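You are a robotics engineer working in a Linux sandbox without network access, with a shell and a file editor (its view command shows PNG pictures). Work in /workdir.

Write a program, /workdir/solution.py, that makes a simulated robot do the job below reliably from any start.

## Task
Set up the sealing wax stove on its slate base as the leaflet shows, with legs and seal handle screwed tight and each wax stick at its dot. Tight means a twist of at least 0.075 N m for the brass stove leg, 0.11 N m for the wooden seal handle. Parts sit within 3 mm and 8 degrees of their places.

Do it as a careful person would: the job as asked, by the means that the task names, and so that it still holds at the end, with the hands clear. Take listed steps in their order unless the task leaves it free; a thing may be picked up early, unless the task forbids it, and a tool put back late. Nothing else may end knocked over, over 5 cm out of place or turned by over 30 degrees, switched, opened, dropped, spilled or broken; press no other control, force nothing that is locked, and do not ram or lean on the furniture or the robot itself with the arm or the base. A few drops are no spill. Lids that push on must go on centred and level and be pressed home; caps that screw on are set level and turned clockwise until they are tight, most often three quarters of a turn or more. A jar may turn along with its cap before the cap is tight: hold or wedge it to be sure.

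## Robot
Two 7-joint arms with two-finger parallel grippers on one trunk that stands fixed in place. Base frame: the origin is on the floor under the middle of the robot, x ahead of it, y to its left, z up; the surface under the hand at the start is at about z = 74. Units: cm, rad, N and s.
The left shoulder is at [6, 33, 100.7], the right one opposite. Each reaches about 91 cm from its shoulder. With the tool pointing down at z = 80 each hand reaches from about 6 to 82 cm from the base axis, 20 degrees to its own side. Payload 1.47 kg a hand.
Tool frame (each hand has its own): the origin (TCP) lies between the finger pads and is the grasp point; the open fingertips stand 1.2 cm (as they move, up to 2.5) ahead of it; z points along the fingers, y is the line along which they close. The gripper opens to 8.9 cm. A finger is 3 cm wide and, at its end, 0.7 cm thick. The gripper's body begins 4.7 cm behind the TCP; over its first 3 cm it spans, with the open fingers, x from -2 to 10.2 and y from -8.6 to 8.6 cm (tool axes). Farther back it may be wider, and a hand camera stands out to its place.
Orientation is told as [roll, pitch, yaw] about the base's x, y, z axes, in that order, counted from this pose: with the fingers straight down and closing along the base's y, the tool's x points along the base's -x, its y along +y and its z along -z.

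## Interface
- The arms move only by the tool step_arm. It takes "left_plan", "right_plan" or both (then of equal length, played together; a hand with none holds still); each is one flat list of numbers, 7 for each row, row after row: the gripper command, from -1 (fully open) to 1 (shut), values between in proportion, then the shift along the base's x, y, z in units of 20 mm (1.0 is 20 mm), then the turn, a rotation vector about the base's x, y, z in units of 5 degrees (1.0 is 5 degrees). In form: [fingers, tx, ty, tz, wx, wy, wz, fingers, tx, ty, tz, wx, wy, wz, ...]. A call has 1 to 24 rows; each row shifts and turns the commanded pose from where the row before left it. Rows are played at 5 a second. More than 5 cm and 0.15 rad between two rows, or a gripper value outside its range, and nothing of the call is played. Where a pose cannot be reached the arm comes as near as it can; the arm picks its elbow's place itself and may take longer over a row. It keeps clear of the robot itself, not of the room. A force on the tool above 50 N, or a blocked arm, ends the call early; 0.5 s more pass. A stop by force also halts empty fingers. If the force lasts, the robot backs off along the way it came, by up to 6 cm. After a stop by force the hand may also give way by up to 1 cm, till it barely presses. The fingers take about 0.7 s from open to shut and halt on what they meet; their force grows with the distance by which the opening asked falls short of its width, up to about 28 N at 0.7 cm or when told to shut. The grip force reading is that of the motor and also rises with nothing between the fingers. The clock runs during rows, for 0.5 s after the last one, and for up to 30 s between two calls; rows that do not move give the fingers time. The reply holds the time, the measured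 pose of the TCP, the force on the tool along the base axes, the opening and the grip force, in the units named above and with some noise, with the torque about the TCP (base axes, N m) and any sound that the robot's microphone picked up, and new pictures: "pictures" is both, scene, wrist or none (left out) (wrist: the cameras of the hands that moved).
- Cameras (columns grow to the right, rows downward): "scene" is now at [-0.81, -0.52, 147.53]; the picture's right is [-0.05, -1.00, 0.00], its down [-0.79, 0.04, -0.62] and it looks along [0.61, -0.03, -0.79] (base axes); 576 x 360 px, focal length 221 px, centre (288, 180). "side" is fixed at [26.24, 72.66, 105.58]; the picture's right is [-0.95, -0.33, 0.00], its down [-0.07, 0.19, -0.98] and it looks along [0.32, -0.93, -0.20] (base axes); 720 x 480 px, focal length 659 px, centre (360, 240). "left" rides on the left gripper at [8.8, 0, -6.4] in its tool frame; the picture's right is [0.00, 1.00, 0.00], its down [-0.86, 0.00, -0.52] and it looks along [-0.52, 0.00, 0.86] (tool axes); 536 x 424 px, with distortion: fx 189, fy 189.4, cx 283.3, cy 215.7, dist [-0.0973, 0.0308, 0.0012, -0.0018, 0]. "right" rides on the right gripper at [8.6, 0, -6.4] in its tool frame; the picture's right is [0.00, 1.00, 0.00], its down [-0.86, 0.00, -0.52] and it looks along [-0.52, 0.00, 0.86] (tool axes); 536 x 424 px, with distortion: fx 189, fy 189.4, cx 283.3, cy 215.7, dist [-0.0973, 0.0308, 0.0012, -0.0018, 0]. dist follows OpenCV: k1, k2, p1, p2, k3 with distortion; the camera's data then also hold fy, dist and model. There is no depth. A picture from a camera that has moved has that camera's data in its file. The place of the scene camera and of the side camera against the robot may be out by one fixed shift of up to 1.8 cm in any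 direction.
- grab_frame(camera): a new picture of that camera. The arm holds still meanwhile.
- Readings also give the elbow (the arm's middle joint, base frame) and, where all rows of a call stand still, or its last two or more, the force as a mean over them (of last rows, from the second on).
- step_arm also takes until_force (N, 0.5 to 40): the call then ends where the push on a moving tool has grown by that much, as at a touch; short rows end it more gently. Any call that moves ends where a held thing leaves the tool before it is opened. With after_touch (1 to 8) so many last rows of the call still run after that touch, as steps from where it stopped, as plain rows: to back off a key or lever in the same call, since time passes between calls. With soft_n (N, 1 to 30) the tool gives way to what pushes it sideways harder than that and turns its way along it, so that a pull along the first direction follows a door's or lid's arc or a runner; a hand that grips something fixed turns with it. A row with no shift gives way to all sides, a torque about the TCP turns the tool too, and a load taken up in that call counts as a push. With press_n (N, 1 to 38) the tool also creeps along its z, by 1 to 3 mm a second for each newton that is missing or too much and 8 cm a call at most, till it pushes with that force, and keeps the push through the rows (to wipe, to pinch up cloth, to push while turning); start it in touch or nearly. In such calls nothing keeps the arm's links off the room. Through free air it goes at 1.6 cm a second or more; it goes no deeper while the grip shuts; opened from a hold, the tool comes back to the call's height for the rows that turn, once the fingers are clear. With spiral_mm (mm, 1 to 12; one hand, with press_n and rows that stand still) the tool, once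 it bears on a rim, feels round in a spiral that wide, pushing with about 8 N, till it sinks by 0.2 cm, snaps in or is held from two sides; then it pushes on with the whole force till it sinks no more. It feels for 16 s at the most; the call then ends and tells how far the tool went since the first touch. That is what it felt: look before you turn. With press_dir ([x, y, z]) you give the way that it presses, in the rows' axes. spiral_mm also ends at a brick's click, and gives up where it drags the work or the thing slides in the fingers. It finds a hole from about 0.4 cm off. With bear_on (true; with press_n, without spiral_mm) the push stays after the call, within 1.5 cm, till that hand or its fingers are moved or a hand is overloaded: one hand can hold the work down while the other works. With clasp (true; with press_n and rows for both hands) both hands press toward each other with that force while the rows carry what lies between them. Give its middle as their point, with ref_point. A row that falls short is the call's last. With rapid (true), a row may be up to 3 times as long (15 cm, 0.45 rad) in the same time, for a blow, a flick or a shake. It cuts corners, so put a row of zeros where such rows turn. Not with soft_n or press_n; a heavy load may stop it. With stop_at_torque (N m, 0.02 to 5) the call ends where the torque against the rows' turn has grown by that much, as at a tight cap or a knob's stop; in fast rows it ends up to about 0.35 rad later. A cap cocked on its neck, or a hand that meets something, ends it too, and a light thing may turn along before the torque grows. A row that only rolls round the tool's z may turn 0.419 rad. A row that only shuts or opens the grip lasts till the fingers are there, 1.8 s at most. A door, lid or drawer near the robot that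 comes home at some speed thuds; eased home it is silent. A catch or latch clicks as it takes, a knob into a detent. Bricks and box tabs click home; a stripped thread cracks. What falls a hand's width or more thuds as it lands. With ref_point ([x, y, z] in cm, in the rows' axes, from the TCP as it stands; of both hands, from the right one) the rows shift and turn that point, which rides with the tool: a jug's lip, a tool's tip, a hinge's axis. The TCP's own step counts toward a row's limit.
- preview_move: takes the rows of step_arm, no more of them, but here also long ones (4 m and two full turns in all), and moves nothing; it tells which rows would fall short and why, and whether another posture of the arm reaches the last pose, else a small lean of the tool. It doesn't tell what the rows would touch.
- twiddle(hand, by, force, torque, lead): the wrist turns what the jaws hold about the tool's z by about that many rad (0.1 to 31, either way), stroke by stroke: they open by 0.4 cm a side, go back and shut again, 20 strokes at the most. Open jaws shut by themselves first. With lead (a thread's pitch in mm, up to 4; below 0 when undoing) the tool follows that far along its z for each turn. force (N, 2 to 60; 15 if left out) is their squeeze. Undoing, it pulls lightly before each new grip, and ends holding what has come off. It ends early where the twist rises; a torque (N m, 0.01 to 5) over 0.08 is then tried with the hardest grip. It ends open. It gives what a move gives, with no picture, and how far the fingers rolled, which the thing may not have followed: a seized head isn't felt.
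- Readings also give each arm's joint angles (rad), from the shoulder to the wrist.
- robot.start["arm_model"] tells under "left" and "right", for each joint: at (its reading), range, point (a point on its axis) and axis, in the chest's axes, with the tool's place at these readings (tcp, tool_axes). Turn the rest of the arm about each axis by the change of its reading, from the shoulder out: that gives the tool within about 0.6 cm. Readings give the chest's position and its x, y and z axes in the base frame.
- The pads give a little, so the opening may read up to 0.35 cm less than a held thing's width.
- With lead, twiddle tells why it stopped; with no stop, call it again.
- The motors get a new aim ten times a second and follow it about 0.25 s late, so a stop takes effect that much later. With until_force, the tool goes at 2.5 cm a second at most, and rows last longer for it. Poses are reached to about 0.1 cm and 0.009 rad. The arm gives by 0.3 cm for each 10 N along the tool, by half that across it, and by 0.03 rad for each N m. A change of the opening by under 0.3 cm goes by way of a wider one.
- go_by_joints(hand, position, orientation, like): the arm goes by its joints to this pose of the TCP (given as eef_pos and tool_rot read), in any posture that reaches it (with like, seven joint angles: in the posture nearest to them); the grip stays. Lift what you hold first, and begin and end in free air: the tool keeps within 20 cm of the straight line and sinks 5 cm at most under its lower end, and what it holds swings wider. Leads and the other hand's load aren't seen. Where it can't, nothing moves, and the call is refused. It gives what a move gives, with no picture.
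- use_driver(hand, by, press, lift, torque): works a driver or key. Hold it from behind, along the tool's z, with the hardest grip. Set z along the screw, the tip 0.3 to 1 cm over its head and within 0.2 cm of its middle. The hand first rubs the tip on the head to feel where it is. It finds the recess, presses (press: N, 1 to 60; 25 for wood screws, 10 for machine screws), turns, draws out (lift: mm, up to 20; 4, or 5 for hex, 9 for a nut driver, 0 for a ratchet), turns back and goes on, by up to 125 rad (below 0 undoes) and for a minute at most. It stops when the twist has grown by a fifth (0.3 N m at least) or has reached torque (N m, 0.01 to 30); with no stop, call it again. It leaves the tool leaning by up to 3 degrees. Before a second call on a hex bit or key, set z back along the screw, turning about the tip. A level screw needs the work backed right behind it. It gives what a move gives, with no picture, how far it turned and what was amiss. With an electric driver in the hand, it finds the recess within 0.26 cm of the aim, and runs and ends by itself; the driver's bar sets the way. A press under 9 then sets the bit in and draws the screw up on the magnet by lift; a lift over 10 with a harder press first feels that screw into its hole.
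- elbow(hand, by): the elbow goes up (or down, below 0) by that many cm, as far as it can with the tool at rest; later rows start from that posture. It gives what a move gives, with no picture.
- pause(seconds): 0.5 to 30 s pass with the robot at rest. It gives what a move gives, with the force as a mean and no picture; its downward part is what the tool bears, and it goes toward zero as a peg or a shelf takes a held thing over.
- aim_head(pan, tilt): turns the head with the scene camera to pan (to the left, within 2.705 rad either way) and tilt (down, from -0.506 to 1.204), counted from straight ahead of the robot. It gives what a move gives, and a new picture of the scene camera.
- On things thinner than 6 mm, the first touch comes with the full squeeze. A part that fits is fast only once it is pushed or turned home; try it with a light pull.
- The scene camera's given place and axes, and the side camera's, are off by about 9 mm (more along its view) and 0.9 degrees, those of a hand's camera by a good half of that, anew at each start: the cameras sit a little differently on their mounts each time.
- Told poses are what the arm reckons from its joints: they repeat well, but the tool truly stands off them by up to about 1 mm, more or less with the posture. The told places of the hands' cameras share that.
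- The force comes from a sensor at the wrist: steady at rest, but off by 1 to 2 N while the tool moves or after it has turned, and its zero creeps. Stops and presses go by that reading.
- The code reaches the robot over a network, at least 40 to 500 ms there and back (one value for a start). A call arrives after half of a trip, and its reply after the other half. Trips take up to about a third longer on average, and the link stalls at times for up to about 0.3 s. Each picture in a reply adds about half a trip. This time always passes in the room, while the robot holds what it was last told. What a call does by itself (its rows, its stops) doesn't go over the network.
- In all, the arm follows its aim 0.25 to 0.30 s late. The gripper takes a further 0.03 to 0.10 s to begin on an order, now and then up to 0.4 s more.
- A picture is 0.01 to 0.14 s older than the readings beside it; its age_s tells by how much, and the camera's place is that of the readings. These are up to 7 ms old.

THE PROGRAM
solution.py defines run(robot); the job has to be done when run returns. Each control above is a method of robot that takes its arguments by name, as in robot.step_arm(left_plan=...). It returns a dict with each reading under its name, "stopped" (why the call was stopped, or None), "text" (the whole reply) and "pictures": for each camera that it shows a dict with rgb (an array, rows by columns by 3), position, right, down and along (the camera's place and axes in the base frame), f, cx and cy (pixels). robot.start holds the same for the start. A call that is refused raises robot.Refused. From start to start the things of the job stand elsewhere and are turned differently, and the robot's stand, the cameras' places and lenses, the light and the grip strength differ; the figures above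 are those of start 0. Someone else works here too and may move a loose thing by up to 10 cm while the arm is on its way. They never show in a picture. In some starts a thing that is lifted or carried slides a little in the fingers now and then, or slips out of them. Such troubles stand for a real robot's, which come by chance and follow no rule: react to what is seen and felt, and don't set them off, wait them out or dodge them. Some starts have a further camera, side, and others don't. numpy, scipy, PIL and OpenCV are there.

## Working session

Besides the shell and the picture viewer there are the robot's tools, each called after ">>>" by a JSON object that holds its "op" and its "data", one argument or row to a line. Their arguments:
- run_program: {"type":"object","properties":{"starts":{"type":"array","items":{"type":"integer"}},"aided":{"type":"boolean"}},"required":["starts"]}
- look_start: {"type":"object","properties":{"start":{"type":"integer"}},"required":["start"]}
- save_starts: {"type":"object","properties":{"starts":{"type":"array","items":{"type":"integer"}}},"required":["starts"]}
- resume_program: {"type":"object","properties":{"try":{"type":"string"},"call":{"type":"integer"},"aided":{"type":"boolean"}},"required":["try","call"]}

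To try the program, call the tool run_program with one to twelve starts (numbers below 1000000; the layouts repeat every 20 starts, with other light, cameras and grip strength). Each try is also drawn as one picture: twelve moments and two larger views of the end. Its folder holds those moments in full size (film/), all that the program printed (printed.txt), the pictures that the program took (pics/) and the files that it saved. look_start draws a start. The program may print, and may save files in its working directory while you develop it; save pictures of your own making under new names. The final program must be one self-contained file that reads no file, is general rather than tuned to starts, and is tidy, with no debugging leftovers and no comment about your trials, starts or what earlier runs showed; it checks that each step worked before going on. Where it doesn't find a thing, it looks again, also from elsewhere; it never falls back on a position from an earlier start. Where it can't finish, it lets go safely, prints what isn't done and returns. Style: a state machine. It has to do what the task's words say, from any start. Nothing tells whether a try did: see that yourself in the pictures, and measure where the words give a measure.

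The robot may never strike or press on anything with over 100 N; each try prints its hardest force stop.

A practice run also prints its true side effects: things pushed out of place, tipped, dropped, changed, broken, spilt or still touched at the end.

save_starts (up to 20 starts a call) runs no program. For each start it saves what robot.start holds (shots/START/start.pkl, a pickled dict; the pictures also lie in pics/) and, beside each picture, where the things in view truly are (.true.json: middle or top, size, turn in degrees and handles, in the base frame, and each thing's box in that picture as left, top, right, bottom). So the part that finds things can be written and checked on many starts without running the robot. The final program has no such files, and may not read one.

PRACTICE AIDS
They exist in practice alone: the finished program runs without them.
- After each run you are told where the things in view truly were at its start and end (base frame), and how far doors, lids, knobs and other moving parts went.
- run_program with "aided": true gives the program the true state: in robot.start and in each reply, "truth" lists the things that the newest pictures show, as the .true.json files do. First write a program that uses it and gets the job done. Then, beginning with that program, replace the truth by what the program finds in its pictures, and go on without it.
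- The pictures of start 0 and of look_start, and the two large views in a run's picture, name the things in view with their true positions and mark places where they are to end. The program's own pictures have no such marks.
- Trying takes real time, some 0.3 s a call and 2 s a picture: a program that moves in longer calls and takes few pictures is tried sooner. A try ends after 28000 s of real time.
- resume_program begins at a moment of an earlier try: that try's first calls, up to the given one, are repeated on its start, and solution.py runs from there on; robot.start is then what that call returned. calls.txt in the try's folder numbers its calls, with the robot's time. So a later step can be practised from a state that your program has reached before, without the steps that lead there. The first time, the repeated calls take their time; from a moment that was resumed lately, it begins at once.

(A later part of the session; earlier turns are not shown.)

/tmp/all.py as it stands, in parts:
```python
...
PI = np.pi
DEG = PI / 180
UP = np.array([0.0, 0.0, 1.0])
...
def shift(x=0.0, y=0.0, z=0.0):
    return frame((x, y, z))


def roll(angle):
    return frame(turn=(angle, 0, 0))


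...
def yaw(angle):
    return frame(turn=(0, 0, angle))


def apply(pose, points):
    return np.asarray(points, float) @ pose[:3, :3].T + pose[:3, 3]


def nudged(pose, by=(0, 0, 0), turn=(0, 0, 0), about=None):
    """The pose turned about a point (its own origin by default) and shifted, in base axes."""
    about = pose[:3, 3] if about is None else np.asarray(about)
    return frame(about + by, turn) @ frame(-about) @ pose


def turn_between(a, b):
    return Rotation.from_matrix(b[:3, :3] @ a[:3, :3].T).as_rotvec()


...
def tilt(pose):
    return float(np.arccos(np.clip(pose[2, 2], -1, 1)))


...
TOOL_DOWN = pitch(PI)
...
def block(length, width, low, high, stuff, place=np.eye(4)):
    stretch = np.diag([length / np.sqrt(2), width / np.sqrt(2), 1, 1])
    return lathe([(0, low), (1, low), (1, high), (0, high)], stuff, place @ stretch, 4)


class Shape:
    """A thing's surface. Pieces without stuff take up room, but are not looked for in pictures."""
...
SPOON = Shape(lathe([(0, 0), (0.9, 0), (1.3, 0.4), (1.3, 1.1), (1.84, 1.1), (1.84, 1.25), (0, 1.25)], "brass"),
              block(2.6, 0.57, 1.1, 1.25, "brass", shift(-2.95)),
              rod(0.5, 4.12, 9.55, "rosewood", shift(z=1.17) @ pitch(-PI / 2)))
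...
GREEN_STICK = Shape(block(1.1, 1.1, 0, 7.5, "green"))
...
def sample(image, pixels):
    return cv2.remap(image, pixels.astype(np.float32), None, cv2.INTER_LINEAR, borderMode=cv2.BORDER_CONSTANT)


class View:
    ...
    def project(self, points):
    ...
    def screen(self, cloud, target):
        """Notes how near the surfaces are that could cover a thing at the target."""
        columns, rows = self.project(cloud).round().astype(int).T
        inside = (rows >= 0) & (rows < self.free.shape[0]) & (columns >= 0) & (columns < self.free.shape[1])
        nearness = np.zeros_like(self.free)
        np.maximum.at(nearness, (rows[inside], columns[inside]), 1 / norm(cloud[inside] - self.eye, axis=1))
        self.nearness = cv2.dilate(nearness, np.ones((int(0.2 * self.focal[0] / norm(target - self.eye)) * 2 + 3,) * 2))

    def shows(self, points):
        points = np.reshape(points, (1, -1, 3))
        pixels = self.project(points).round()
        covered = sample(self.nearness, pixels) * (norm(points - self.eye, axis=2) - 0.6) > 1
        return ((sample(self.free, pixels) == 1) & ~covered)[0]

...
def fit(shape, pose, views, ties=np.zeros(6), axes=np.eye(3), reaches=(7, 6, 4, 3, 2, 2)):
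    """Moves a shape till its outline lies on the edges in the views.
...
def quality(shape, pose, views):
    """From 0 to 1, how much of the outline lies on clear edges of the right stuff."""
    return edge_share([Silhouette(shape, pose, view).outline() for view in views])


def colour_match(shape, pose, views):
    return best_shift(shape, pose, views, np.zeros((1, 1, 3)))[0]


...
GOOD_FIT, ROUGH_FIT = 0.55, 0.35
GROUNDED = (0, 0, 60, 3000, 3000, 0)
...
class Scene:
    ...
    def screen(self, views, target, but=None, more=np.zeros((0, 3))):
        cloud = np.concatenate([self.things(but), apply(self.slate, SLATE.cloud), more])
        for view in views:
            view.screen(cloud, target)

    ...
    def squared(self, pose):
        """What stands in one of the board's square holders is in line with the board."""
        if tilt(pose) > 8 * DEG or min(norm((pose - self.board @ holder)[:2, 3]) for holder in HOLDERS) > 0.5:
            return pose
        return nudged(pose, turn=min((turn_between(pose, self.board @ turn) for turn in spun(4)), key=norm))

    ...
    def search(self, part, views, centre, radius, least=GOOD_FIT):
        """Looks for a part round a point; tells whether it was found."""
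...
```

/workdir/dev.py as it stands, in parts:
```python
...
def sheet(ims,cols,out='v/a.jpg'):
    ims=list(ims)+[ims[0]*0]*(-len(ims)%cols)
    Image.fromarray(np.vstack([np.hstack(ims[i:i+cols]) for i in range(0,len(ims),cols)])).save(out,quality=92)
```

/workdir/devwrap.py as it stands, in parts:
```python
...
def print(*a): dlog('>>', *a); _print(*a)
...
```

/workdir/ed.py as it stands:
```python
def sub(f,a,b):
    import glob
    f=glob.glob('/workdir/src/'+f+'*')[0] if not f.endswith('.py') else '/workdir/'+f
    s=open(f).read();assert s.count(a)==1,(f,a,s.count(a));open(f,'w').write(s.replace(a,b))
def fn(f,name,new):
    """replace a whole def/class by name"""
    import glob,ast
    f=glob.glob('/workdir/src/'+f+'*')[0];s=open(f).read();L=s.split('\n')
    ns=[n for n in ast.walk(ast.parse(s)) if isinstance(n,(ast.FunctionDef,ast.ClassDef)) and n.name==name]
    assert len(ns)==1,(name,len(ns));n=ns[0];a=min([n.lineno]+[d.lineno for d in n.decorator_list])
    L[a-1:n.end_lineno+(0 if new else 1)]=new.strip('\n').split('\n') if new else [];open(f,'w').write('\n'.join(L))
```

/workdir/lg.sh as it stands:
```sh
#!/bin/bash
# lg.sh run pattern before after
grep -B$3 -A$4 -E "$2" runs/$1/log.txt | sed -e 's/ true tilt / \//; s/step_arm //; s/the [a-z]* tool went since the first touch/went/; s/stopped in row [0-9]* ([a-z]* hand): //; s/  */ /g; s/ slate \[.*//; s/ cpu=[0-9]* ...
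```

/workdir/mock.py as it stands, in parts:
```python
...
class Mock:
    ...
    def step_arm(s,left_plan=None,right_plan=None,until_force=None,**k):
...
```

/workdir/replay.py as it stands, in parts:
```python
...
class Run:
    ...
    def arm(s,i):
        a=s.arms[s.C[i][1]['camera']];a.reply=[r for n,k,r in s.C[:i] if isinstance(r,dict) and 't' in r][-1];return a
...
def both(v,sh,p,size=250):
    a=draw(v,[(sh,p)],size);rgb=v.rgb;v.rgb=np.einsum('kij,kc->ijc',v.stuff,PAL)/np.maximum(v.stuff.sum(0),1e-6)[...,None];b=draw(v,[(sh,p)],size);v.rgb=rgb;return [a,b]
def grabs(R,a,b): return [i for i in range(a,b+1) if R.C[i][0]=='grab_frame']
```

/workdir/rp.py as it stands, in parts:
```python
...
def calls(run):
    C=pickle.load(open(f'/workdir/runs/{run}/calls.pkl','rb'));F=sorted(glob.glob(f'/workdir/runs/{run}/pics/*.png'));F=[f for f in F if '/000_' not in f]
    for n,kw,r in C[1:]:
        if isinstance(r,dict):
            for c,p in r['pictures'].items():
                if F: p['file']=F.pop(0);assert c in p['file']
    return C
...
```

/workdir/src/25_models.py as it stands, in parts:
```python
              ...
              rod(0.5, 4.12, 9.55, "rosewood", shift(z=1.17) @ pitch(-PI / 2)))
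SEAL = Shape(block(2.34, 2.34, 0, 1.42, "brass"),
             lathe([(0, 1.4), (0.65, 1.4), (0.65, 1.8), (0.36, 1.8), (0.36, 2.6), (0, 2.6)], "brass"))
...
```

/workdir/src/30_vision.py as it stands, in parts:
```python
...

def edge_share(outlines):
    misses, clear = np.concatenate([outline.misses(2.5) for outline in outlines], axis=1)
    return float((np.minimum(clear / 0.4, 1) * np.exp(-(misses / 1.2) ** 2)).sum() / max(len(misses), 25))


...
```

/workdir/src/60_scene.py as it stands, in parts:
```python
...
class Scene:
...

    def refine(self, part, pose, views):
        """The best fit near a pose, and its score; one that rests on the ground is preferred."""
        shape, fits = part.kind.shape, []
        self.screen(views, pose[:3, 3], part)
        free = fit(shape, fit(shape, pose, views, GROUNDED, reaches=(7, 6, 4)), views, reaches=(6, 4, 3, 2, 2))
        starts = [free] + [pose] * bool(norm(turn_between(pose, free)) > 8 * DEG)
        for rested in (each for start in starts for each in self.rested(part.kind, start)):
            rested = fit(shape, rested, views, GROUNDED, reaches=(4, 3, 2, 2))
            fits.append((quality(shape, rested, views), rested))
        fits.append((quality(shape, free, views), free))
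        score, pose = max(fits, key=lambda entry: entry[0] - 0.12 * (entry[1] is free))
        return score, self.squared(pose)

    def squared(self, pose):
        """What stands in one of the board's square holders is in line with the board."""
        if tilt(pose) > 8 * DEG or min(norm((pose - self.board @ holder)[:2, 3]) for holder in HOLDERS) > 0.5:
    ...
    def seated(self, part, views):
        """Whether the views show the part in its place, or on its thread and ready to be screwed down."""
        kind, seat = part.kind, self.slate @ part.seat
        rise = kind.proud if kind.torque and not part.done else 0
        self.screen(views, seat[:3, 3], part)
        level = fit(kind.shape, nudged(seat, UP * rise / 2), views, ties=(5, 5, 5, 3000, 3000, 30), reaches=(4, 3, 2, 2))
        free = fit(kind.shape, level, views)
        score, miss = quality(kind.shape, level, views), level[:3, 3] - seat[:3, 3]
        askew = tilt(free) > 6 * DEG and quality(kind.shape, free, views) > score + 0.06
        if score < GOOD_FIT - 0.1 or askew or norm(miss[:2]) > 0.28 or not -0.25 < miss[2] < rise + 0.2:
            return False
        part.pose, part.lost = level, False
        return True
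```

```bash
cd /workdir && cat > e6.py <<'E'
from ed import *
sub('25','''SEAL = Shape(block(2.34''','''SPOON_FLIP = shift(z=1.17) @ roll(PI) @ shift(z=-1.17)
SEAL = Shape(block(2.34''')
sub('30','''def edge_share(outlines):''','''def wrong_side_up(shape, pose, views):
    """The spoon has much the same outline either way up; its hollow is told by the shade on the far wall."""
    if shape is not SPOON:
        return False
    upright, wall, brim = pose if tilt(pose) < PI / 2 else pose @ SPOON_FLIP, 0, 0
    for view in views:
        eye = apply(inv(upright), view.eye)
        facing = upright @ yaw(np.arctan2(-eye[1], -eye[0]))
        rings = [apply(facing, [(radius * np.cos(a), radius * np.sin(a), z) for a in np.linspace(-arc, arc, 19)])
                 for radius, z, arc in ((1.17, 0.92, 0.7), (1.52, 1.25, PI))]
        if eye[2] > 0.35 * norm(eye) and all(view.shows(ring).mean() > 0.6 for ring in rings):
            greens = [np.median(sample(view.rgb, view.project(ring)[None])[0, :, 1]) for ring in rings]
            wall, brim = wall + greens[0], brim + greens[1]
    return bool(brim) and (wall < 0.85 * brim) != (upright is pose)


def edge_share(outlines):''')
fn('60','refine','''
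    def refine(self, part, pose, views):
        """The best fit near a pose, and its score; one that rests on the ground is preferred."""
        shape = part.kind.shape
        self.screen(views, pose[:3, 3], part)
        free = fit(shape, fit(shape, pose, views, GROUNDED, reaches=(7, 6, 4)), views, reaches=(6, 4, 3, 2, 2))
        if wrong_side_up(shape, free, views):
            pose = free = fit(shape, free @ SPOON_FLIP, views, reaches=(3, 2, 2))
        starts = [free] + [pose] * bool(norm(turn_between(pose, free)) > 8 * DEG)
        fits = [free] + [fit(shape, rested, views, GROUNDED, reaches=(4, 3, 2, 2))
                         for start in starts for rested in self.rested(part.kind, start)]
        scores = [quality(shape, each, views) for each in fits]
        best = int(np.argmax([scores[0] - 0.12] + scores[1:]))
        return max(scores[0] - 0.05, scores[best] * (best > 0)), self.squared(fits[best])
''')
sub('60','''        if score < GOOD_FIT - 0.1 or askew or norm(miss[:2]) > 0.28 or not -0.25 < miss[2] < rise + 0.2:
            return False
''','''        if (score < GOOD_FIT - 0.1 or askew or norm(miss[:2]) > 0.28 or not -0.25 < miss[2] < rise + 0.2
                or wrong_side_up(kind.shape, level, views)):
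            return False
''')
E
python3 e6.py; cat > e7.py <<'E'
from replay import *
cv2.setNumThreads(1)
mid=(SPOON.corners.max(0)+SPOON.corners.min(0))/2
for run,gs,t,P in pickle.load(open('spoons.pkl','rb'))[int(sys.argv[1])::2]:
    if t['centre'][2]>80: continue
    R=Run(run);vs=[R.view(i) for i in gs];p=R.sc.parts[5]
    ok=R.sc.search(p,vs,np.array(t['centre']),3)
    print(run,gs,ok,'tilt',round(tilt(p.pose)/DEG),t['tilt'],'err',apply(p.pose,mid)-t['centre'],round(quality(SPOON,p.pose,vs),2),round(quality(SPOON,P,vs),2))
E
export OMP_NUM_THREADS=1 OPENBLAS_NUM_THREADS=1; python3 e7.py 0 & python3 e7.py 1; wait
```

```text
011_start1 [158, 160] True tilt 11 12 err [ 0.05  0.01 -0.01] 0.89 0.92
011_start11 [203, 205] True tilt 5 5 err [-0.08  0.04  0.03] 0.94 0.95
011_start3 [186, 188] True tilt 5 5 err [-0.15  0.03  0.01] 0.95 0.96
011_start6 [175, 177] True tilt 6 3 err [-0.03  0.08  0.01] 0.86 0.92
012_start0 [216, 218] True tilt 180 169 err [ 0.21 -0.01  0.08] 0.84 0.94
012_start13 [171, 173] True tilt 3 2 err [0.1  0.14 0.04] 0.87 0.92
012_start14 [183, 185] True tilt 180 169 err [ 0.06 -0.   -0.03] 0.9 0.94
012_start14 [213, 215] True tilt 180 169 err [ 0.12 -0.09 -0.02] 0.86 0.94
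012_start16 [160, 162] True tilt 5 5 err [0.05 0.09 0.04] 0.94 0.94
012_start19 [157, 159] True tilt 5 5 err [-0.03  0.03 -0.05] 0.91 0.92
012_start42 [157, 159] True tilt 10 3 err [ 0.02  0.09 -0.11] 0.89 0.94
011_start10 [190, 192] True tilt 5 5 err [0.11 0.08 0.07] 0.94 0.94
011_start3 [160, 162] True tilt 6 5 err [-0.07  0.04  0.01] 0.94 0.95
011_start5 [155, 157] True tilt 28 28 err [ 0.1  -0.08 -0.13] 0.94 0.93
012_start0 [187, 189] True tilt 18 12 err [ 0.08 -0.02  0.11] 0.83 0.94
012_start0 [220, 222] True tilt 180 169 err [0.19 0.01 0.08] 0.83 0.93
012_start14 [154, 156] True tilt 12 12 err [ 0.1  -0.07 -0.04] 0.88 0.96
012_start14 [187, 189] True tilt 180 169 err [ 0.03 -0.04 -0.03] 0.83 0.92
012_start15 [162, 164] True tilt 5 6 err [-0.03 -0.09 -0.09] 0.92 0.94
012_start18 [190, 192] True tilt 31 29 err [ 0.07 -0.02  0.2 ] 0.86 0.87
012_start4 [158, 160] True tilt 11 12 err [-0.01 -0.05  0.05] 0.85 0.91
012_start47 [255, 257] True tilt 1 0 err [-0.17 -0.01 -0.01] 0.86 0.86
```

```bash
cd /workdir && cat > e8.py <<'E'
from replay import *
mid=(SPOON.corners.max(0)+SPOON.corners.min(0))/2
for run,gs,t,P in pickle.load(open('spoons.pkl','rb')):
    if t['centre'][2]<80: print(run[4:],round(tilt(P)/DEG),t['tilt'],'pitch',round(np.arcsin(P[2,0])/DEG),'roll',round(np.arcsin(P[2,1])/DEG),apply(P,mid)-t['centre'])
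E
python3 e8.py; ./lg.sh 012_start13 "left the tool" 6 22; echo; ./lg.sh 012_start47 "left the tool" 6 30
```

```text
start1 13 12 pitch 12 roll 3 [ 0.02  0.02 -0.04]
start10 5 5 pitch 5 roll 1 [0.12 0.08 0.09]
start11 6 5 pitch 5 roll 2 [-0.08  0.05  0.04]
start3 5 5 pitch -5 roll -2 [-0.06  0.04  0.04]
start3 5 5 pitch 5 roll 2 [-0.15  0.02  0.03]
start5 27 28 pitch 13 roll 24 [ 0.1  -0.08 -0.13]
start6 3 3 pitch -3 roll 0 [0.02 0.04 0.14]
start0 13 12 pitch -4 roll 12 [0.08 0.   0.25]
start0 169 169 pitch -1 roll 11 [0.17 0.05 0.14]
start0 169 169 pitch 0 roll 11 [0.14 0.04 0.16]
start13 3 2 pitch -2 roll -2 [0.11 0.15 0.08]
start14 12 12 pitch 12 roll 2 [ 0.08 -0.04 -0.05]
start14 168 169 pitch 1 roll 12 [ 0.12 -0.04 -0.12]
start14 167 169 pitch 1 roll 13 [ 0.09 -0.07 -0.09]
start14 169 169 pitch -1 roll -11 [ 0.07 -0.05 -0.03]
start15 6 6 pitch 6 roll 2 [-0.04 -0.08 -0.1 ]
start16 5 5 pitch 5 roll 0 [0.06 0.1  0.03]
start18 29 29 pitch -1 roll 29 [ 0.06 -0.01  0.18]
start19 5 5 pitch 4 roll 2 [-0.03  0.02 -0.02]
start4 13 12 pitch 12 roll 3 [-0.04 -0.04  0.06]
start42 4 3 pitch -4 roll -1 [ 0.07  0.05 -0.04]
start47 1 0 pitch 1 roll -1 [-0.17 -0.01 -0.01]
 #121 twiddle fingers rolled: 18.78 / strokes: 8 / stopped: the twist at the wrist rose to the torque asked for
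[123] t=428 locate trivet
 search trivet True [0.79 0.83] at [60.86 35.25 75.38] tilt 15.0 err [ 0.04 -0.06 -0.05] /16 dyaw -1.8
[129] t=437 pick trivet
 plan left cost 0.67 tcp [ 0.75 -0. 2.84] lean 8 slant 10 open 5.6 twist -0.8>-1.0 0.2s
 track trivet True [0.8 0.83 0.73] at [60.88 35.24 75.39] tilt 15.0 err [ 0.05 -0.07 -0.03] /16 dyaw -2.1
 #137 the held thing left the tool
>> Setback: the held thing left the tool; the commanded pose is now the measured one.
[137] t=450 recover trivet
[138] t=452 locate trivet
 search trivet True [0.78 0.83] at [60.87 35.24 75.38] tilt 15.0 err [-0.02 -0.08 -0.04] /16 dyaw -2.3
[144] t=462 pick trivet
 plan left cost 0.66 tcp [ 0.75 -0. 2.84] lean 8 slant 9 open 5.6 twist -0.9>-1.0 0.3s
 track trivet True [0.78 0.84 0.74] at [60.88 35.24 75.38] tilt 15.0 err [-0.01 -0.08 -0.04] /16 dyaw -2.4
[157] t=484 seat trivet
 hold: vs plan [-0.1 0.03 0.05] [-0. -0. 0.29] at [68.41 6.12 85.01] tilt 0.1 err [-0.02 -0.15 0.01] /1 dyaw -0.1
 sunk True [3] [-0.06 -0.02 0.07] F [ 0.3 -0.1 0.4]
[162] t=493 locate trivet
 seated trivet True [0.78 0.78] off seat [-0.01 0. 0.02] at [68.37 6.2 82.72] tilt 0.0 err [-0.06 -0.06 0.02] /0 dyaw -0.1
[168] t=501 locate melting spoon
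 search melting spoon True [0.86 0.89] at [48.84 -7.64 75.08] tilt 2.7 err [ 0.04 -0.04 0.08] /2 dyaw -0.3
[173] t=511 pick melting spoon
 plan left cost 4.53 tcp [-4.91 0.63 3.53] lean 26 slant 24 open 2.4 twist 0.5>-1.9 0.7s
 track melting spoon True [0.84 0.83 0.75] at [48.81 -7.63 75.07] tilt 2.6 err [ 0.01 -0.03 0.07] /2 dyaw -0.8
[188] t=544 seat melting spoon
 SIDE VIEW True
 hold: vs plan [0.18 0.02 0.2 ] [ 0. 4.38 -0.15] at [67.7 9.72 85.57] tilt 4.1 err [ 0.1 -0.08 0.07] /5 dyaw 0.0
 sunk True [3] [ 0.05 -0.01 0.14] F [0. 0.3 0.3]
[198] t=564 locate melting spoon
 seated melting spoon True [0.8 0.84] off seat [ 0.01 -0.08 0.12] at [67.72 9.57 83.16] tilt 0.0 err [ 0.02 -0.03 0.06] /0 dyaw -0.2

 #89 twiddle fingers rolled: 0.175 / strokes: 2 / stopped: the twist at the wrist rose to the torque asked for
[91] t=240 locate stove leg
 search stove leg True [0.96 0.94] at [70.72 15.52 78. ] tilt 0.0 err [0.02 0.02 0. ] /0
[97] t=252 pick stove leg
 plan left cost 1.40 tcp [-0.36 -0.1 5.45] lean 15 slant 15 open 2.8 twist -0.6>-0.6 0.1s
 track stove leg True [0.94 0.94 0.95] at [70.73 15.52 78. ] tilt 0.0 err [ 0.03 0.02 -0. ] /0
 #106 the held thing left the tool
>> Setback: the held thing left the tool; the commanded pose is now the measured one.
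[106] t=267 recover stove leg
[107] t=268 locate stove leg
 search stove leg True [0.81 0.83] at [67.25 9.89 75.83] tilt 90.0 err [-0.05 -0.01 0.03] /89
[113] t=278 pick stove leg
 plan None 0.1s
 plan None 0.1s
 plan None 0.0s
 plan None 0.1s
 plan None 0.0s
 plan None 0.1s
 plan None 0.0s
 plan None 0.1s
 plan None 0.0s
 plan left cost 2.73 tcp [-2.05 0. 4.05] lean 90 slant 0 open 2.8 twist -1.9>-1.3 0.0s
 track stove leg True [0.79 0.84 0.92] at [67.25 9.91 75.83] tilt 90.0 err [-0.05 0.01 0.03] /89
[120] t=288 set_aside stove leg
 SIDE VIEW True
 hold: vs plan [ 0.08 0.08 -0.13] [ 0. 0.6 -0.14] at [62.25 13.94 78.44] tilt 90.6 err [0.15 0.04 0.14] /89
[133] t=307 locate stove leg
 search stove leg True [0.87 0.81] at [62.36 13.6 75.83] tilt 90.0 err [-0.04 0. 0.03] /89
[139] t=314 pick stove leg
 plan left cost 4.95 tcp [-2.3 0. 4.65] lean 45 slant 45 open 2.8 twist -1.7>-2.3 0.1s
 plan left cost 4.87 tcp [-2.3 0. 4.65] lean 45 slant 45 open 2.8 twist -1.7>-1.7 0.1s
 track stove leg True [0.82 0.74 0.9 ] at [62.41 13.67 75.83] tilt 90.0 err [0.01 0.07 0.03] /89
[146] t=327 set_aside stove leg
 SIDE VIEW True
 hold: vs plan [-0.04 -0.01 0.06] [-0. -0.08 -0.05] at [62.15 13.82 80.5 ] tilt 0.2 err [ 0.05 -0.08 0. ] /3
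[161] t=350 locate stove leg
 search stove leg True [0.97 0.97] at [62.13 13.9 78. ] tilt 0.0 err [ 0.03 0. -0. ] /0
[167] t=358 pick stove leg
```

```bash
cd /workdir && cat > e9.py <<'E'
from ed import *
sub('60','''best = int(np.argmax([scores[0] - 0.12] + scores[1:]))''','''best = int(np.argmax([scores[0] - (0.02 if shape is SPOON else 0.12)] + scores[1:]))''')
E
python3 e9.py
cat runs/01[12]_*/log.txt | grep "^     #" | sed -e 's/#[0-9]*//; s/[-0-9.]\+/N/g' | sort | uniq -c | sort -rn | cut -c1-230 | head -30
grep -h "fingers rolled" runs/01[12]_*/log.txt | sed -e 's/.*rolled: //; s/ \/.*//' | sort -n | tr '\n' ' '
python3 - <<'E'
import pickle
C=pickle.load(open('/workdir/runs/012_start15/calls.pkl','rb'))
for n,k,r in C[::-1]:
    if isinstance(r,dict) and r.get('truth') and r.get('pictures'): print(r['truth']);break
for i,(n,k,r) in enumerate(C):
    if n=='twiddle': print(i,k,r['t']-C[i-1][2]['t'],r['left_ft_torque'],r['right_ft_torque'])
E
ls runs/012_start15
```

```text
     64       twiddle fingers rolled: N / strokes: N / stopped: the twist at the wrist rose to the torque asked for
     19       twiddle fingers rolled: N / strokes: N
     10       step_arm the right tool went since the first touch: [N, N, N] / stopped in row N (right hand): it sank and bears again, or is held from two sides
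      8       step_arm the right tool went since the first touch: [N, N, N]
      8       step_arm the left tool went since the first touch: [N, N, N]
      6       step_arm the left tool went since the first touch: [N, N, N] / stopped in row N (left hand): it sank and bears again, or is held from two sides
      2       step_arm stopped in row N (left hand): the held thing left the tool
0.017 0.035 0.035 0.035 0.035 0.175 0.192 0.82 1.117 1.501 1.501 1.571 1.588 1.588 1.885 1.972 2.025 2.025 2.601 16.755 16.755 16.93 16.93 17.104 17.279 17.279 17.279 17.279 17.453 17.628 17.959 17.977 17.994 18.117 18.117 18.134 18.151 18.483 18.483 18.5 18.5 18.5 18.5 18.535 18.535 18.553 18.57 18.57 18.57 18.588 18.588 18.588 18.623 18.623 18.64 18.64 18.64 18.64 18.658 18.675 18.675 18.675 18.675 18.675 18.692 18.71 18.71 18.727 18.727 18.727 18.727 18.727 18.745 18.745 18.745 18.762 18.78 18.78 18.815 18.832 18.832 18.85 19.181 [{'name': 'unlit tea light', 'centre': [57.6, -4.2, 77.3], 'size': [3.8, 3.8, 1.5], 'yaw': -114.0, 'tilt': 0, 'foot_top_z': [76.6, 78.1]}, {'name': 'copper trivet', 'centre': [58.4, -3.7, 82.7], 'size': [6.6, 7.4, 1.2], 'yaw': 30.0, 'tilt': 0, 'foot_top_z': [82.1, 83.3]}, {'name': 'melting spoon', 'centre': [57.6, -0.2, 83.1], 'size': [11.4, 3.5, 1.7], 'yaw': -90.0, 'tilt': 0, 'foot_top_z': [82.2, 83.9]}, {'name': 'square brass seal', 'centre': [57.7, -12.8, 77.6], 'size': [2.4, 2.4, 2.6], 'yaw': 2.0, 'tilt': 0, 'foot_top_z': [76.3, 78.9]}, {'name': 'red wax stick', 'centre': [60.7, -18.1, 79.4], 'size': [1.1, 1.1, 7.5], 'yaw': -92.0, 'tilt': 0, 'foot_top_z': [75.7, 83.2]}, {'name': 'green wax stick', 'centre': [54.7, -18.1, 79.4], 'size': [1.1, 1.1, 7.5], 'yaw': -89.0, 'tilt': 0, 'foot_top_z': [75.7, 83.2]}, {'name': 'brass stove leg', 'centre': [60.6, -2.5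, 80.0], 'size': [1.4, 1.4, 5.8], 'yaw': -105.0, 'tilt': 0, 'foot_top_z': [77.1, 82.9]}, {'name': 'brass stove leg', 'centre': [57.7, -7.6, 80.0], 'size': [1.4, 1.4, 5.8], 'yaw': -103.0, 'tilt': 0, 'foot_top_z': [77.1, 82.9]}, {'name': 'brass stove leg', 'centre': [54.7, -2.5, 80.0], 'size': [1.4, 1.4, 5.8], 'yaw': -112.0, 'tilt': 0, 'foot_top_z': [77.1, 82.9]}, {'name': 'wooden seal handle', 'centre': [57.7, -12.8, 81.5], 'size': [2.5, 2.5, 6.7], 'yaw': 113.0, 'tilt': 0, 'foot_top_z': [78.1, 84.8]}, {'name': 'slate stove base', 'centre': [57.7, -7.0, 79.4], 'size': [25.6, 11.0, 8.6], 'yaw': -90.0, 'tilt': 0, 'foot_top_z': [75.1, 83.7]}, {'name': 'wax stove board', 'centre': [52.2, -7.0, 75.3], 'size': [62.0, 25.0, 2.7], 'yaw': -90.0, 'tilt': 0, 'foot_top_z': [74.0, 76.7]}, {'name': 'wax stove leaflet', 'centre': [79.2, -7.0, 87.3], 'size': [42.0, 19.3, 26.5], 'yaw': -90.0, 'tilt': 0, 'foot_top_z': [74.0, 100.5]}]
77 {'hand': 'left', 'by': 22, 'force': 20, 'torque': 0.115, 'lead': 1.0} 66.9 [0.03, -0.05, 0.02] [-0.02, 0.02, 0.0]
101 {'hand': 'left', 'by': 22, 'force': 20, 'torque': 0.115, 'lead': 1.0} 66.79999999999998 [0.01, 0.06, 0.0] [-0.04, -0.06, 0.0]
126 {'hand': 'left', 'by': 22, 'force': 20, 'torque': 0.115, 'lead': 1.0} 66.90000000000003 [0.02, 0.03, -0.02] [-0.01, -0.02, -0.01]
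237 {'hand': 'right', 'by': 22, 'force': 20, 'torque': 0.165, 'lead': 1.25} 69.60000000000002 [-0.04, -0.03, 0.01] [0.06, 0.03, 0.01]
calls.pkl
calls.txt
film
film.png
log.txt
pics
printed.txt
solution.py
```

```bash
cd /workdir && cat > solution.py <<'E'
import numpy as np
def run(robot):
    r=robot.start
    h='left' if r['left_gripper_width']<5 and r['left_eef_pos'][2]<90 else 'right'
    key='leg' if h=='left' else 'handle'
    def st(g,w,pic=False):
        return robot.step_arm(**{h+'_plan':[g,0,0,0,0,0,w,g,0,0,0,0,0,0,g,0,0,0,0,0,0]},**({'pictures':'wrist'} if pic else {}))
    def show(r):
        p=np.array(r[h+'_eef_pos'])
        t=[t for t in (r.get('truth') or []) if key in t['name'] and np.linalg.norm(np.array(t['centre'])[:2]-p[:2])<1.5]
        print(round(np.degrees(r[h+'_tool_rot'][2]),1),r[h+'_ft_torque'][2],[x['yaw'] for x in t],[l for l in r['text'].split('\n') if 'sound' in l or 'crack' in l or 'heard' in l] or '',end=' | ')
    print(r[h+'_ft_torque'],r[h+'_joint angles'][6])
    g=1-r[h+'_gripper_width']/4.43
    robot.step_arm(**{h+'_plan':[g,0,0,0,0,0,1.5]*6})
    show(st(1,0,True))
    for i in range(16): show(st(1,-0.15 if i<8 else -0.8,True))
E
```

```text
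(no output)
```

>>> {"op": "resume_program", "data": {
  "try": "012_start15",
  "call": 77,
  "aided": true
}}

```text
start 15: the program ran to its end; ended at 240 s after 18 calls; force stops 0; side effects: wax leg0 is still touched; picture: runs/013_start15/film.png
truly, at the start (base frame, cm): unlit tea light middle [38.1, -14.2, 75.3], turned -103.0 degrees; copper trivet middle [50.7, 13.3, 75.7], turned 16.0 degrees; melting spoon middle [52.9, -33.9, 75.7], turned 95.0 degrees; square brass seal middle [45.8, -20.4, 76.4], turned -3.0 degrees; red wax stick middle [58.2, -25.0, 78.8], turned -90.0 degrees; green wax stick middle [58.2, -32.0, 78.8], turned -90.0 degrees; brass stove leg middle [60.7, 10.5, 78.0], turned -90.0 degrees; brass stove leg middle [60.7, 15.5, 78.0], turned -90.0 degrees; brass stove leg middle [60.7, 20.5, 78.0], turned -90.0 degrees; wooden seal handle middle [36.2, -28.3, 77.3], turned 101.0 degrees; wax stove board middle [52.2, -7.0, 75.3], turned -90.0 degrees; slate stove base middle [57.7, -7.0, 79.4], turned -90.0 degrees
truly, at the end (base frame, cm): unlit tea light middle [57.6, -4.2, 77.3], turned -114.0 degrees; copper trivet middle [50.7, 13.3, 75.7], turned 16.0 degrees; melting spoon middle [52.9, -33.9, 75.7], turned 95.0 degrees; square brass seal middle [45.8, -20.4, 76.4], turned -3.0 degrees; red wax stick middle [58.2, -25.0, 78.8], turned -90.0 degrees; green wax stick middle [58.2, -32.0, 78.8], turned -90.0 degrees; brass stove leg middle [60.7, -2.5, 80.0], turned -105.0 degrees; brass stove leg middle [60.7, 15.5, 78.0], turned -90.0 degrees; brass stove leg middle [60.7, 20.5, 78.0], turned -90.0 degrees; wooden seal handle middle [36.2, -28.3, 77.3], turned 101.0 degrees; slate stove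 base middle [57.7, -7.0, 79.4], turned -90.0 degrees; wax stove board middle [52.2, -7.0, 75.3], turned -90.0 degrees; wax stove leaflet middle [79.2, -7.0, 87.3], turned -90.0 degrees
[0.03, -0.05, 0.02] -0.232
173.6 0.01 [-105.0]  | 173.1 0.18 [-105.0]  | 172.3 0.13 [-105.0]  | 171.6 0.21 [-105.0]  | 170.8 0.21 [-105.0]  | 170.1 0.18 [-105.0]  | 169.4 0.2 [-105.0]  | 168.6 0.15 [-105.0]  | 167.9 0.17 [-105.0]  | 163.7 0.13 [-105.0]  | 159.6 0.09 [-105.0]  | 155.5 0.12 [-105.0]  | 151.8 0.18 [-105.0]  | 147.8 0.17 [-105.0]  | 143.7 0.17 [-105.0]  | 139.7 0.11 [-105.0]  | 135.6 0.09 [-105.0]  |
```

```bash
cd /workdir; python3 - <<'E'
import pickle,glob
for f in sorted(glob.glob('runs/01[012]_*/calls.pkl')):
    C=pickle.load(open(f,'rb'))
    print(f[5:-10],[max([r[h+'_grasp_force'] for n,k,r in C if isinstance(r,dict) and 't' in r]) for h in('left','right')],[(r['fingers rolled'],r['strokes']) for n,k,r in C if n=='twiddle'])
E
grep -B3 -A1 "went since" runs/01[12]_*/log.txt | grep -E "hold|went|sunk" | sed -e 's/runs.//; s/.log.txt.//; s/step_arm the [a-z]* tool went since the first touch//; s/ stopped in row.*/SANK/; s/  */ /g; s/ slate \[.*//; s/ at \[[^]]*\]//' | cut -c1-140
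```

```text
010_start1 [0.2, 0.2] []
010_start12 [23.6, 23.5] [(18.535, 8), (17.959, 9), (18.553, 8), (17.628, 7), (3.299, 4)]
010_start17 [28.6, 28.6] [(18.692, 8), (18.919, 8), (18.727, 8), (18.902, 8)]
010_start4 [28.5, 28.5] [(18.535, 8), (18.623, 8), (18.309, 8), (18.815, 8)]
010_start7 [28.8, 28.4] [(18.5, 7), (0.175, 2), (18.675, 7), (0.017, 2), (18.518, 8), (17.279, 7), (1.466, 3)]
010_start8 [24.5, 24.8] [(17.453, 7), (1.1, 3), (18.675, 7), (0.017, 2), (18.71, 8), (18.919, 8)]
011_start1 [28.4, 28.5] [(18.535, 8), (18.623, 8), (18.623, 8), (16.755, 6), (1.885, 3)]
011_start10 [28.6, 29.0] [(18.117, 8), (18.117, 8), (17.279, 7), (1.501, 3), (16.93, 6), (1.972, 3)]
011_start11 [28.4, 28.5] [(17.959, 8), (18.151, 8), (18.134, 8), (18.5, 7), (0.192, 2)]
011_start3 [28.8, 28.6] [(18.71, 8), (18.64, 8), (18.57, 8), (17.279, 7), (1.588, 3)]
011_start5 [28.7, 28.5] [(18.815, 9), (18.64, 8), (18.64, 8), (17.104, 6), (1.588, 3)]
011_start6 [28.9, 28.4] [(18.483, 8), (18.588, 8), (18.588, 8), (18.745, 8)]
012_start0 [28.5, 28.4] [(18.675, 7), (0.035, 2), (17.994, 8), (17.279, 7), (1.117, 3), (16.93, 6), (2.025, 3)]
012_start13 [28.7, 28.6] [(18.832, 8), (18.5, 8), (18.78, 8), (17.628, 7), (2.601, 3)]
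012_start14 [22.5, 22.9] [(19.181, 8), (18.745, 8), (18.85, 8), (18.727, 8)]
012_start15 [28.3, 28.6] [(18.675, 8), (18.483, 8), (18.658, 8), (18.727, 8)]
012_start16 [28.6, 28.5] [(18.727, 8), (18.762, 8), (18.588, 8), (16.755, 6), (2.025, 3)]
012_start18 [28.6, 28.5] [(18.5, 7), (0.035, 2), (18.675, 7), (0.035, 2), (18.553, 8), (18.675, 7), (0.035, 2)]
012_start19 [28.6, 28.5] [(18.78, 8), (18.727, 8), (18.832, 8), (17.977, 7), (0.82, 2)]
012_start4 [28.4, 28.7] [(18.535, 8), (18.64, 8), (18.745, 8), (18.71, 8)]
012_start42 [28.6, 28.7] [(18.57, 8), (18.57, 8), (18.727, 8), (17.453, 7), (1.501, 3)]
012_start47 [28.7, 28.7] [(18.5, 7), (0.175, 2), (18.675, 7), (0.017, 2), (18.692, 8), (17.279, 7), (1.571, 3)]
011_start1 hold: vs plan [ 0.06 -0. -0.01] [0. 0. 0.] tilt 0.1 err [-0.1 0.02 0.07] true tilt 1
011_start1 #120 : [-0.11, 0.13, -0.55] /SANK
011_start1 sunk True [3, 5] [-0.06 0.06 0.31] F [ 0. 0.1 -0.2]
011_start1 hold: vs plan [-0.02 0.05 0.05] [ 0. 0. -3.62] tilt 0.5 err [-0.13 -0.07 0.01] true tilt 0 dyaw -0.4
011_start1 #147 : [-0.03, 0.06, -0.59] /SANK
011_start1 sunk True [3, 5] [0.01 0.01 0.08] F [-0.5 -0.6 -0.1]
011_start1 hold: vs plan [-0.05 0.09 0.05] [0. 0. 0.74] tilt 0.2 err [-0.03 0.03 0.02] true tilt 0 dyaw -0.7
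011_start1 #209 : [-0.03, 0.13, -0.63] /SANK
011_start1 sunk True [3, 5] [0.04 0.16 0.06] F [ 0.1 -0.3 0.1]
011_start1 hold: vs plan [-0.01 -0.07 0.02] [-0. -0. -2.82] tilt 0.1 err [-0.04 -0.16 1.12] true tilt 1 dyaw 2.7
011_start1 #261 : [0.02, -0.03, 0.0]
011_start1 #263 : [0.01, -0.16, -0.05]
011_start1 sunk False [] [ 0.06 -0.22 0.99] F [0.8 4.5 2.9]
011_start1 hold: vs plan [ 0.28 -0.07 0.91] [-0.01 -0.15 -2.99] tilt 0.8 err [-0.09 -0.01 0.13] true tilt 1 dyaw 2.8
011_start1 #276 : [0.02, -0.02, 0.0]
011_start1 #278 : [0.22, 0.39, -1.41] /SANK
011_start1 sunk True [5] [0.2 0.26 0.08] F [ 0.7 -0.5 0.9]
011_start10 hold: vs plan [-0.07 0.03 0. ] [-0. -0. -0.01] tilt 0.1 err [-0.07 -0.04 -0.04] true tilt 0
011_start10 #75 : [-0.01, 0.01, -0.03]
011_start10 sunk True [3, 5] [ 0.01 -0. 0.26] F [0.2 0.1 4.3]
011_start11 hold: vs plan [-0.05 0.01 -0.13] [ 0. -4. 0.] tilt 4.1 err [-0.02 0.05 0.11] true tilt 0
011_start11 #52 : [-0.07, 0.04, -0.35]
011_start11 sunk True [3, 5] [-0.06 0. 0.12] F [ 3.3 -0.4 3.3]
011_start6 hold: vs plan [-0.06 -0.04 0.02] [-0. -0. -0.] tilt 0.2 err [-0.01 -0.09 0.04] true tilt 1
011_start6 #74 : [0.0, 0.0, -0.01]
011_start6 sunk True [3, 5] [-0.01 -0.04 0.27] F [-0.7 2.1 3.9]
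011_start6 hold: vs plan [-0.05 -0.04 -0.02] [-0. -0. 0.] tilt 0.2 err [-0.07 -0.02 -0.02] true tilt 0
011_start6 #101 : [0.01, 0.0, -0.03]
011_start6 sunk True [3, 5] [-0.03 0. 0.28] F [-2.7 1.7 2.8]
011_start6 hold: vs plan [-0.03 0.02 -0.03] [-0. -0. 0.96] tilt 0.1 err [-0.02 -0.07 -0. ] true tilt 0 dyaw -1.2
011_start6 #296 : [-0.02, -0.07, -1.33] /SANK
011_start6 sunk True [3, 5] [ 0.01 -0.07 0.01] F [-0.2 0. 0.4]
012_start0 hold: vs plan [-0.09 -0.07 -0.01] [-0. -0. 0.52] tilt 0.2 err [-0.01 -0.03 0.02] true tilt 0 dyaw -0.3
012_start0 #267 : [0.0, 0.01, 0.0]
012_start0 sunk True [3, 5] [0.03 0.02 0.08] F [-1.6 -0.9 4.6]
012_start13 hold: vs plan [-0. 0.04 -0.01] [-0. -0. 0.43] tilt 0.2 err [-0.04 -0.03 0.03] true tilt 0 dyaw -0.2
012_start13 #225 : [-0.08, 0.0, -0.59] /SANK
012_start13 sunk True [3, 5] [-0.05 0.01 0.13] F [ 0.5 0.2 -0.1]
012_start13 hold: vs plan [-0.09 0.09 -0.06] [ 0. -0. 2.42] tilt 0.5 err [-0.02 -0.15 0.02] true tilt 0 dyaw -2.4
012_start13 #277 : [0.0, 0.03, -0.42]
012_start13 sunk True [3, 5] [-0. 0.07 -0.01] F [1.2 1. 3.7]
012_start14 hold: vs plan [-0.01 0.02 0.01] [ 0. 0. -0.17] tilt 0.2 err [-0.05 0.07 -0. ] true tilt 0 dyaw -0.0
012_start14 #144 : [-0.13, 0.1, -0.61] /SANK
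012_start14 sunk True [3, 5] [-0.1 0.05 -0.03] F [0. 0.2 0.5]
012_start14 hold: vs plan [ 0.06 -0.02 0.04] [-0. 0. 0.01] tilt 0.1 err [-0.02 0.1 0.13] true tilt 0 dyaw 0.0
012_start14 #264 : [-0.02, -0.03, -0.75] /SANK
012_start14 sunk True [3, 5] [-0.03 -0.05 0.16] F [ 0.6 -0.6 0.1]
012_start15 hold: vs plan [-0.02 0. -0.01] [-0. 0. -0.] tilt 0.2 err [ 0.03 -0.09 0.06] true tilt 2
012_start15 #48 : [-0.01, -0.01, -0.05]
012_start15 sunk True [3, 5] [ 0.01 -0. -0.01] F [0.6 0.9 3.2]
012_start15 hold: vs plan [ 0.04 0.01 -0.02] [0. 0. 0.13] tilt 0.3 err [ 0.04 -0.07 0.1 ] true tilt 0 dyaw -0.4
012_start15 #151 : [-0.02, 0.09, -0.01]
012_start15 sunk True [3, 5] [0.03 0.1 0.04] F [ 0. -2.9 2.1]
012_start16 hold: vs plan [-0.08 0.04 0.06] [ 0. 0. -0.] tilt 0.1 err [-0.09 0.06 0.04] true tilt 0
012_start16 #47 : [-0.09, 0.1, -0.48]
012_start16 sunk True [3, 5] [-0.09 0.09 -0.04] F [1.3 0.8 4.2]
012_start16 hold: vs plan [ 0.02 -0.04 0.05] [-0. 0. 0.] tilt 0.2 err [0.02 0.03 0.03] true tilt 0
012_start16 #123 : [0.0, 0.01, -0.02]
012_start16 sunk True [3, 5] [-0.03 0.14 0.3 ] F [-0.2 -1.5 1.7]
012_start16 hold: vs plan [-0.06 -0.04 -0.06] [ 0. -0. -0.81] tilt 0.2 err [-0.09 -0.03 0.02] true tilt 0 dyaw 0.8
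012_start16 #260 : [0.0, 0.07, -1.32] /SANK
012_start16 sunk True [3, 5] [0.03 0.11 0.02] F [-0.2 0. 0.6]
012_start16 hold: vs plan [ 0.05 -0.05 0.31] [-0.22 -5.86 -1.88] tilt 6.0 err [ 0.08 0.01 -0.39] true tilt 0 dyaw 1.9
012_start16 #293 : [-0.03, -0.05, -0.01]
012_start16 #295 : [-0.2, -0.15, -0.91] /SANK
012_start16 sunk True [5] [-0.27 -0.17 0.05] F [0.8 0.3 0.1]
012_start18 hold: vs plan [ 0.05 -0.05 0.06] [ 0. -0.48 0.01] tilt 0.4 err [ 0. -0.11 0.09] true tilt 0
012_start18 #79 : [-0.05, 0.01, -0.06]
012_start18 sunk True [3, 5] [-0.07 0.07 0.13] F [8.1 1.5 2.3]
012_start18 hold: vs plan [0.11 0.03 0.54] [ 0. -4.79 -0.16] tilt 4.9 err [-0.05 -0.1 -0.63] true tilt 0 dyaw 0.7
012_start18 #331 : [0.01, -0.03, 0.0]
012_start18 #333 : [0.11, 0.46, -0.93] /SANK
012_start18 sunk True [5] [ 0.15 0.47 -0.21] F [0. 1. 0.1]
012_start19 hold: vs plan [ 0.05 -0.01 0.03] [ 0. -0. 0.] tilt 0.4 err [0.05 0.02 0.1 ] true tilt 1
012_start19 #72 : [-0.11, 0.15, -0.54] /SANK
012_start19 sunk True [3, 5] [-0.06 0.14 0.33] F [ 0.6 -0.2 0.3]
012_start19 hold: vs plan [0.04 0.07 0. ] [-0. -0. -0.79] tilt 0.0 err [0.13 0.02 0.04] true tilt 0 dyaw 1.0
012_start19 #203 : [-0.02, 0.04, -0.73] /SANK
012_start19 sunk True [3, 5] [ 0.05 0.08 -0.01] F [-0.3 0.3 0.3]
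012_start4 hold: vs plan [0.09 0.01 0.07] [ 0. -0. -0.] tilt 0.2 err [0. 0.01 0.05] true tilt 0
012_start4 #75 : [-0.07, 0.06, -0.52] /SANK
012_start4 sunk True [3, 5] [-0.03 0.12 0.36] F [-0.1 0.2 0.6]
012_start42 hold: vs plan [0.06 0.02 0.03] [0. 0. 0.] tilt 0.2 err [0.04 0.04 0.15] true tilt 0
012_start42 #74 : [-0.07, 0.1, -0.54] /SANK
012_start42 sunk True [3, 5] [-0.03 0.12 0.44] F [-0.4 0.6 0.2]
012_start47 hold: vs plan [-0.15 0. 0.01] [-0. 0.14 -0.89] tilt 0.3 err [-0.02 -0.01 0. ] true tilt 0 dyaw 0.9
012_start47 #356 : [-0.08, -0.02, -1.33] /SANK
012_start47 sunk True [3, 5] [-0.09 -0.05 -0.08] F [0.1 0.1 0.4]
```

```bash
cd /workdir && grep -c "SIDE VIEW" runs/012*/log.txt | tr '\n' ' '; grep -B1 -A1 "SIDE VIEW" runs/01[12]*/log.txt | grep -v "SIDE\|^--" | sed -e 's/runs.//; s/.log.txt.//; s/  */ /g; s/ slate \[.*//; s/ at \[[^]]*\]//; s/t=[0-9]* cpu=[0-9]*//' | paste - - | sed 's/\t0[0-9_a-z]*//' | cut -c1-190
cat > e10.py <<'E'
from replay import *
ims=[]
for run,a,b in (('012_start16',278,292),('012_start18',316,330)):
    R=Run(run);gs=grabs(R,a,b);print(gs);gs=gs[-2:];v=R.view(gs[0],True);tool=R.arm(gs[0]).pose;v2=R.view(gs[1])
    P=tool@inv(shift(z=6.94)@TOOL_DOWN)
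    for d in (0,.5,1,1.5,2):
        s=fit(GREEN_STICK,nudged(P,-UP*d),[v],(300,20,5,3000,3000,20),tool[:3,:3])
        print(d,apply(inv(tool),s[:3,3])-apply(inv(tool),P[:3,3]),round(quality(GREEN_STICK,s,[v]),3),round(colour_match(GREEN_STICK,s,[v]),3))
    ims+=both(v,GREEN_STICK,P,330)+both(v2,GREEN_STICK,P,330)
sheet(ims,4)
E
python3 e10.py
```

```text
runs/012_start0/log.txt:3 runs/012_start13/log.txt:1 runs/012_start14/log.txt:3 runs/012_start15/log.txt:0 runs/012_start16/log.txt:1 runs/012_start18/log.txt:2 runs/012_start19/log.txt:0 runs/012_start4/log.txt:1 runs/012_start42/log.txt:1 runs/012_start47/log.txt:3 011_start1[265]  seat red wax stick hold: vs plan [ 0.28 -0.07 0.91] [-0.01 -0.15 -2.99] tilt 0.8 err [-0.09 -0.01 0.13] true tilt 1 dyaw 2.8
011_start10[171]  seat trivet hold: vs plan [ 0.16 -0.02 0.17] [-0.02 0.61 0.18] tilt 0.3 err [ 0. -0.03 0.03] true tilt 0 dyaw 0.4
011_start11[42]  seat tea light hold: vs plan [-0.05 0.01 -0.13] [ 0. -4. 0.] tilt 4.1 err [-0.02 0.05 0.11] true tilt 0
011_start3[42]  seat tea light hold: vs plan [-0.1 0. 0.03] [ 0. 2.81 -0. ] tilt 2.7 err [-0. -0.06 0.02] true tilt 0
011_start3[253]  seat seal handle hold: vs plan [-0.01 0.04 0.06] [ 0.02 1.42 -0. ] tilt 1.7 err [ 0.02 -0.05 -0.09] true tilt 2
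012_start0[107]  seat stove leg hold: vs plan [0.09 0.03 0.02] [ 0. -0.5 0.01] tilt 0.5 err [ 0.03 -0.09 0.1 ] true tilt 0
012_start0[196]  set_aside melting spoon hold: vs plan [-0.2 0.08 0.19] [-0. 1.71 -0.37] tilt 86.4 err [-0.31 -0.35 -0.06] true tilt 95 dyaw -10.2
012_start0[341]  seat green wax stick hold: vs plan [-0.03 0.07 0.81] [0.01 0.62 1.43] tilt 0.6 err [-0.04 -0.03 -0.79] true tilt 0 dyaw -1.6
012_start13[188]  seat melting spoon hold: vs plan [0.18 0.02 0.2 ] [ 0. 4.38 -0.15] tilt 4.1 err [ 0.1 -0.08 0.07] true tilt 5 dyaw 0.0
012_start14[163]  set_aside melting spoon hold: vs plan [-0.18 0.01 0.01] [ 0.04 -0.27 -0.58] tilt 67.1 err [ 0.49 0.53 -0.27] true tilt 113 dyaw 0.2
012_start14[196]  set_aside melting spoon hold: vs plan [ 0.01 0.02 -0.09] [-0. -0.41 -0.02] tilt 0.4 err [ 0.02 -0.02 -0.61] true tilt 178 dyaw -0.8
012_start14[227]  seat melting spoon hold: vs plan [-0.06 -0.01 -0.18] [-0. -1.14 -0.28] tilt 1.2 err [ 0.03 -0.07 -0.55] true tilt 179 dyaw 0.1
012_start16[283]  seat green wax stick hold: vs plan [ 0.05 -0.05 0.31] [-0.22 -5.86 -1.88] tilt 6.0 err [ 0.08 0.01 -0.39] true tilt 0 dyaw 1.9
012_start18[69]  seat stove leg hold: vs plan [ 0.05 -0.05 0.06] [ 0. -0.48 0.01] tilt 0.4 err [ 0. -0.11 0.09] true tilt 0
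012_start18[321]  seat green wax stick hold: vs plan [0.11 0.03 0.54] [ 0. -4.79 -0.16] tilt 4.9 err [-0.05 -0.1 -0.63] true tilt 0 dyaw 0.7
012_start4[174]  seat melting spoon hold: vs plan [-0.18 0.1 -0.06] [-0.02 -1.07 -0.21] tilt 0.9 err [ 0.07 -0.03 0.11] true tilt 3 dyaw -0.2
012_start42[276]  seat green wax stick hold: vs plan [0.02 0.08 0.32] [ 0.05 0.62 -0.14] tilt 0.7 err [-0.05 -0.15 -0.31] true tilt 0 dyaw 0.0
012_start47[120]  set_aside stove leg hold: vs plan [ 0.08 0.08 -0.13] [ 0. 0.6 -0.14] tilt 90.6 err [0.15 0.04 0.14] true tilt 89
012_start47[146]  set_aside stove leg hold: vs plan [-0.04 -0.01 0.06] [-0. -0.08 -0.05] tilt 0.2 err [ 0.05 -0.08 0. ] true tilt 3
012_start47[346]  seat red wax stick hold: vs plan [-0.15 0. 0.01] [-0. 0.14 -0.89] tilt 0.3 err [-0.02 -0.01 0. ] true tilt 0 dyaw 0.9
[284, 287]
0 [-0.   -0.06 -0.22] 0.658 0.576
0.5 [ 0.   -0.06  0.58] 0.723 0.625
1 [ 0.   -0.06  0.59] 0.725 0.621
1.5 [ 0.   -0.06  1.47] 0.519 0.544
2 [ 0.   -0.05  1.97] 0.464 0.522
[322, 325]
0 [0.   0.02 0.15] 0.704 0.531
0.5 [0.   0.02 0.25] 0.702 0.543
1 [0.   0.02 0.85] 0.739 0.577
1.5 [0.   0.02 1.52] 0.578 0.529
2 [0.   0.03 2.02] 0.523 0.523
```

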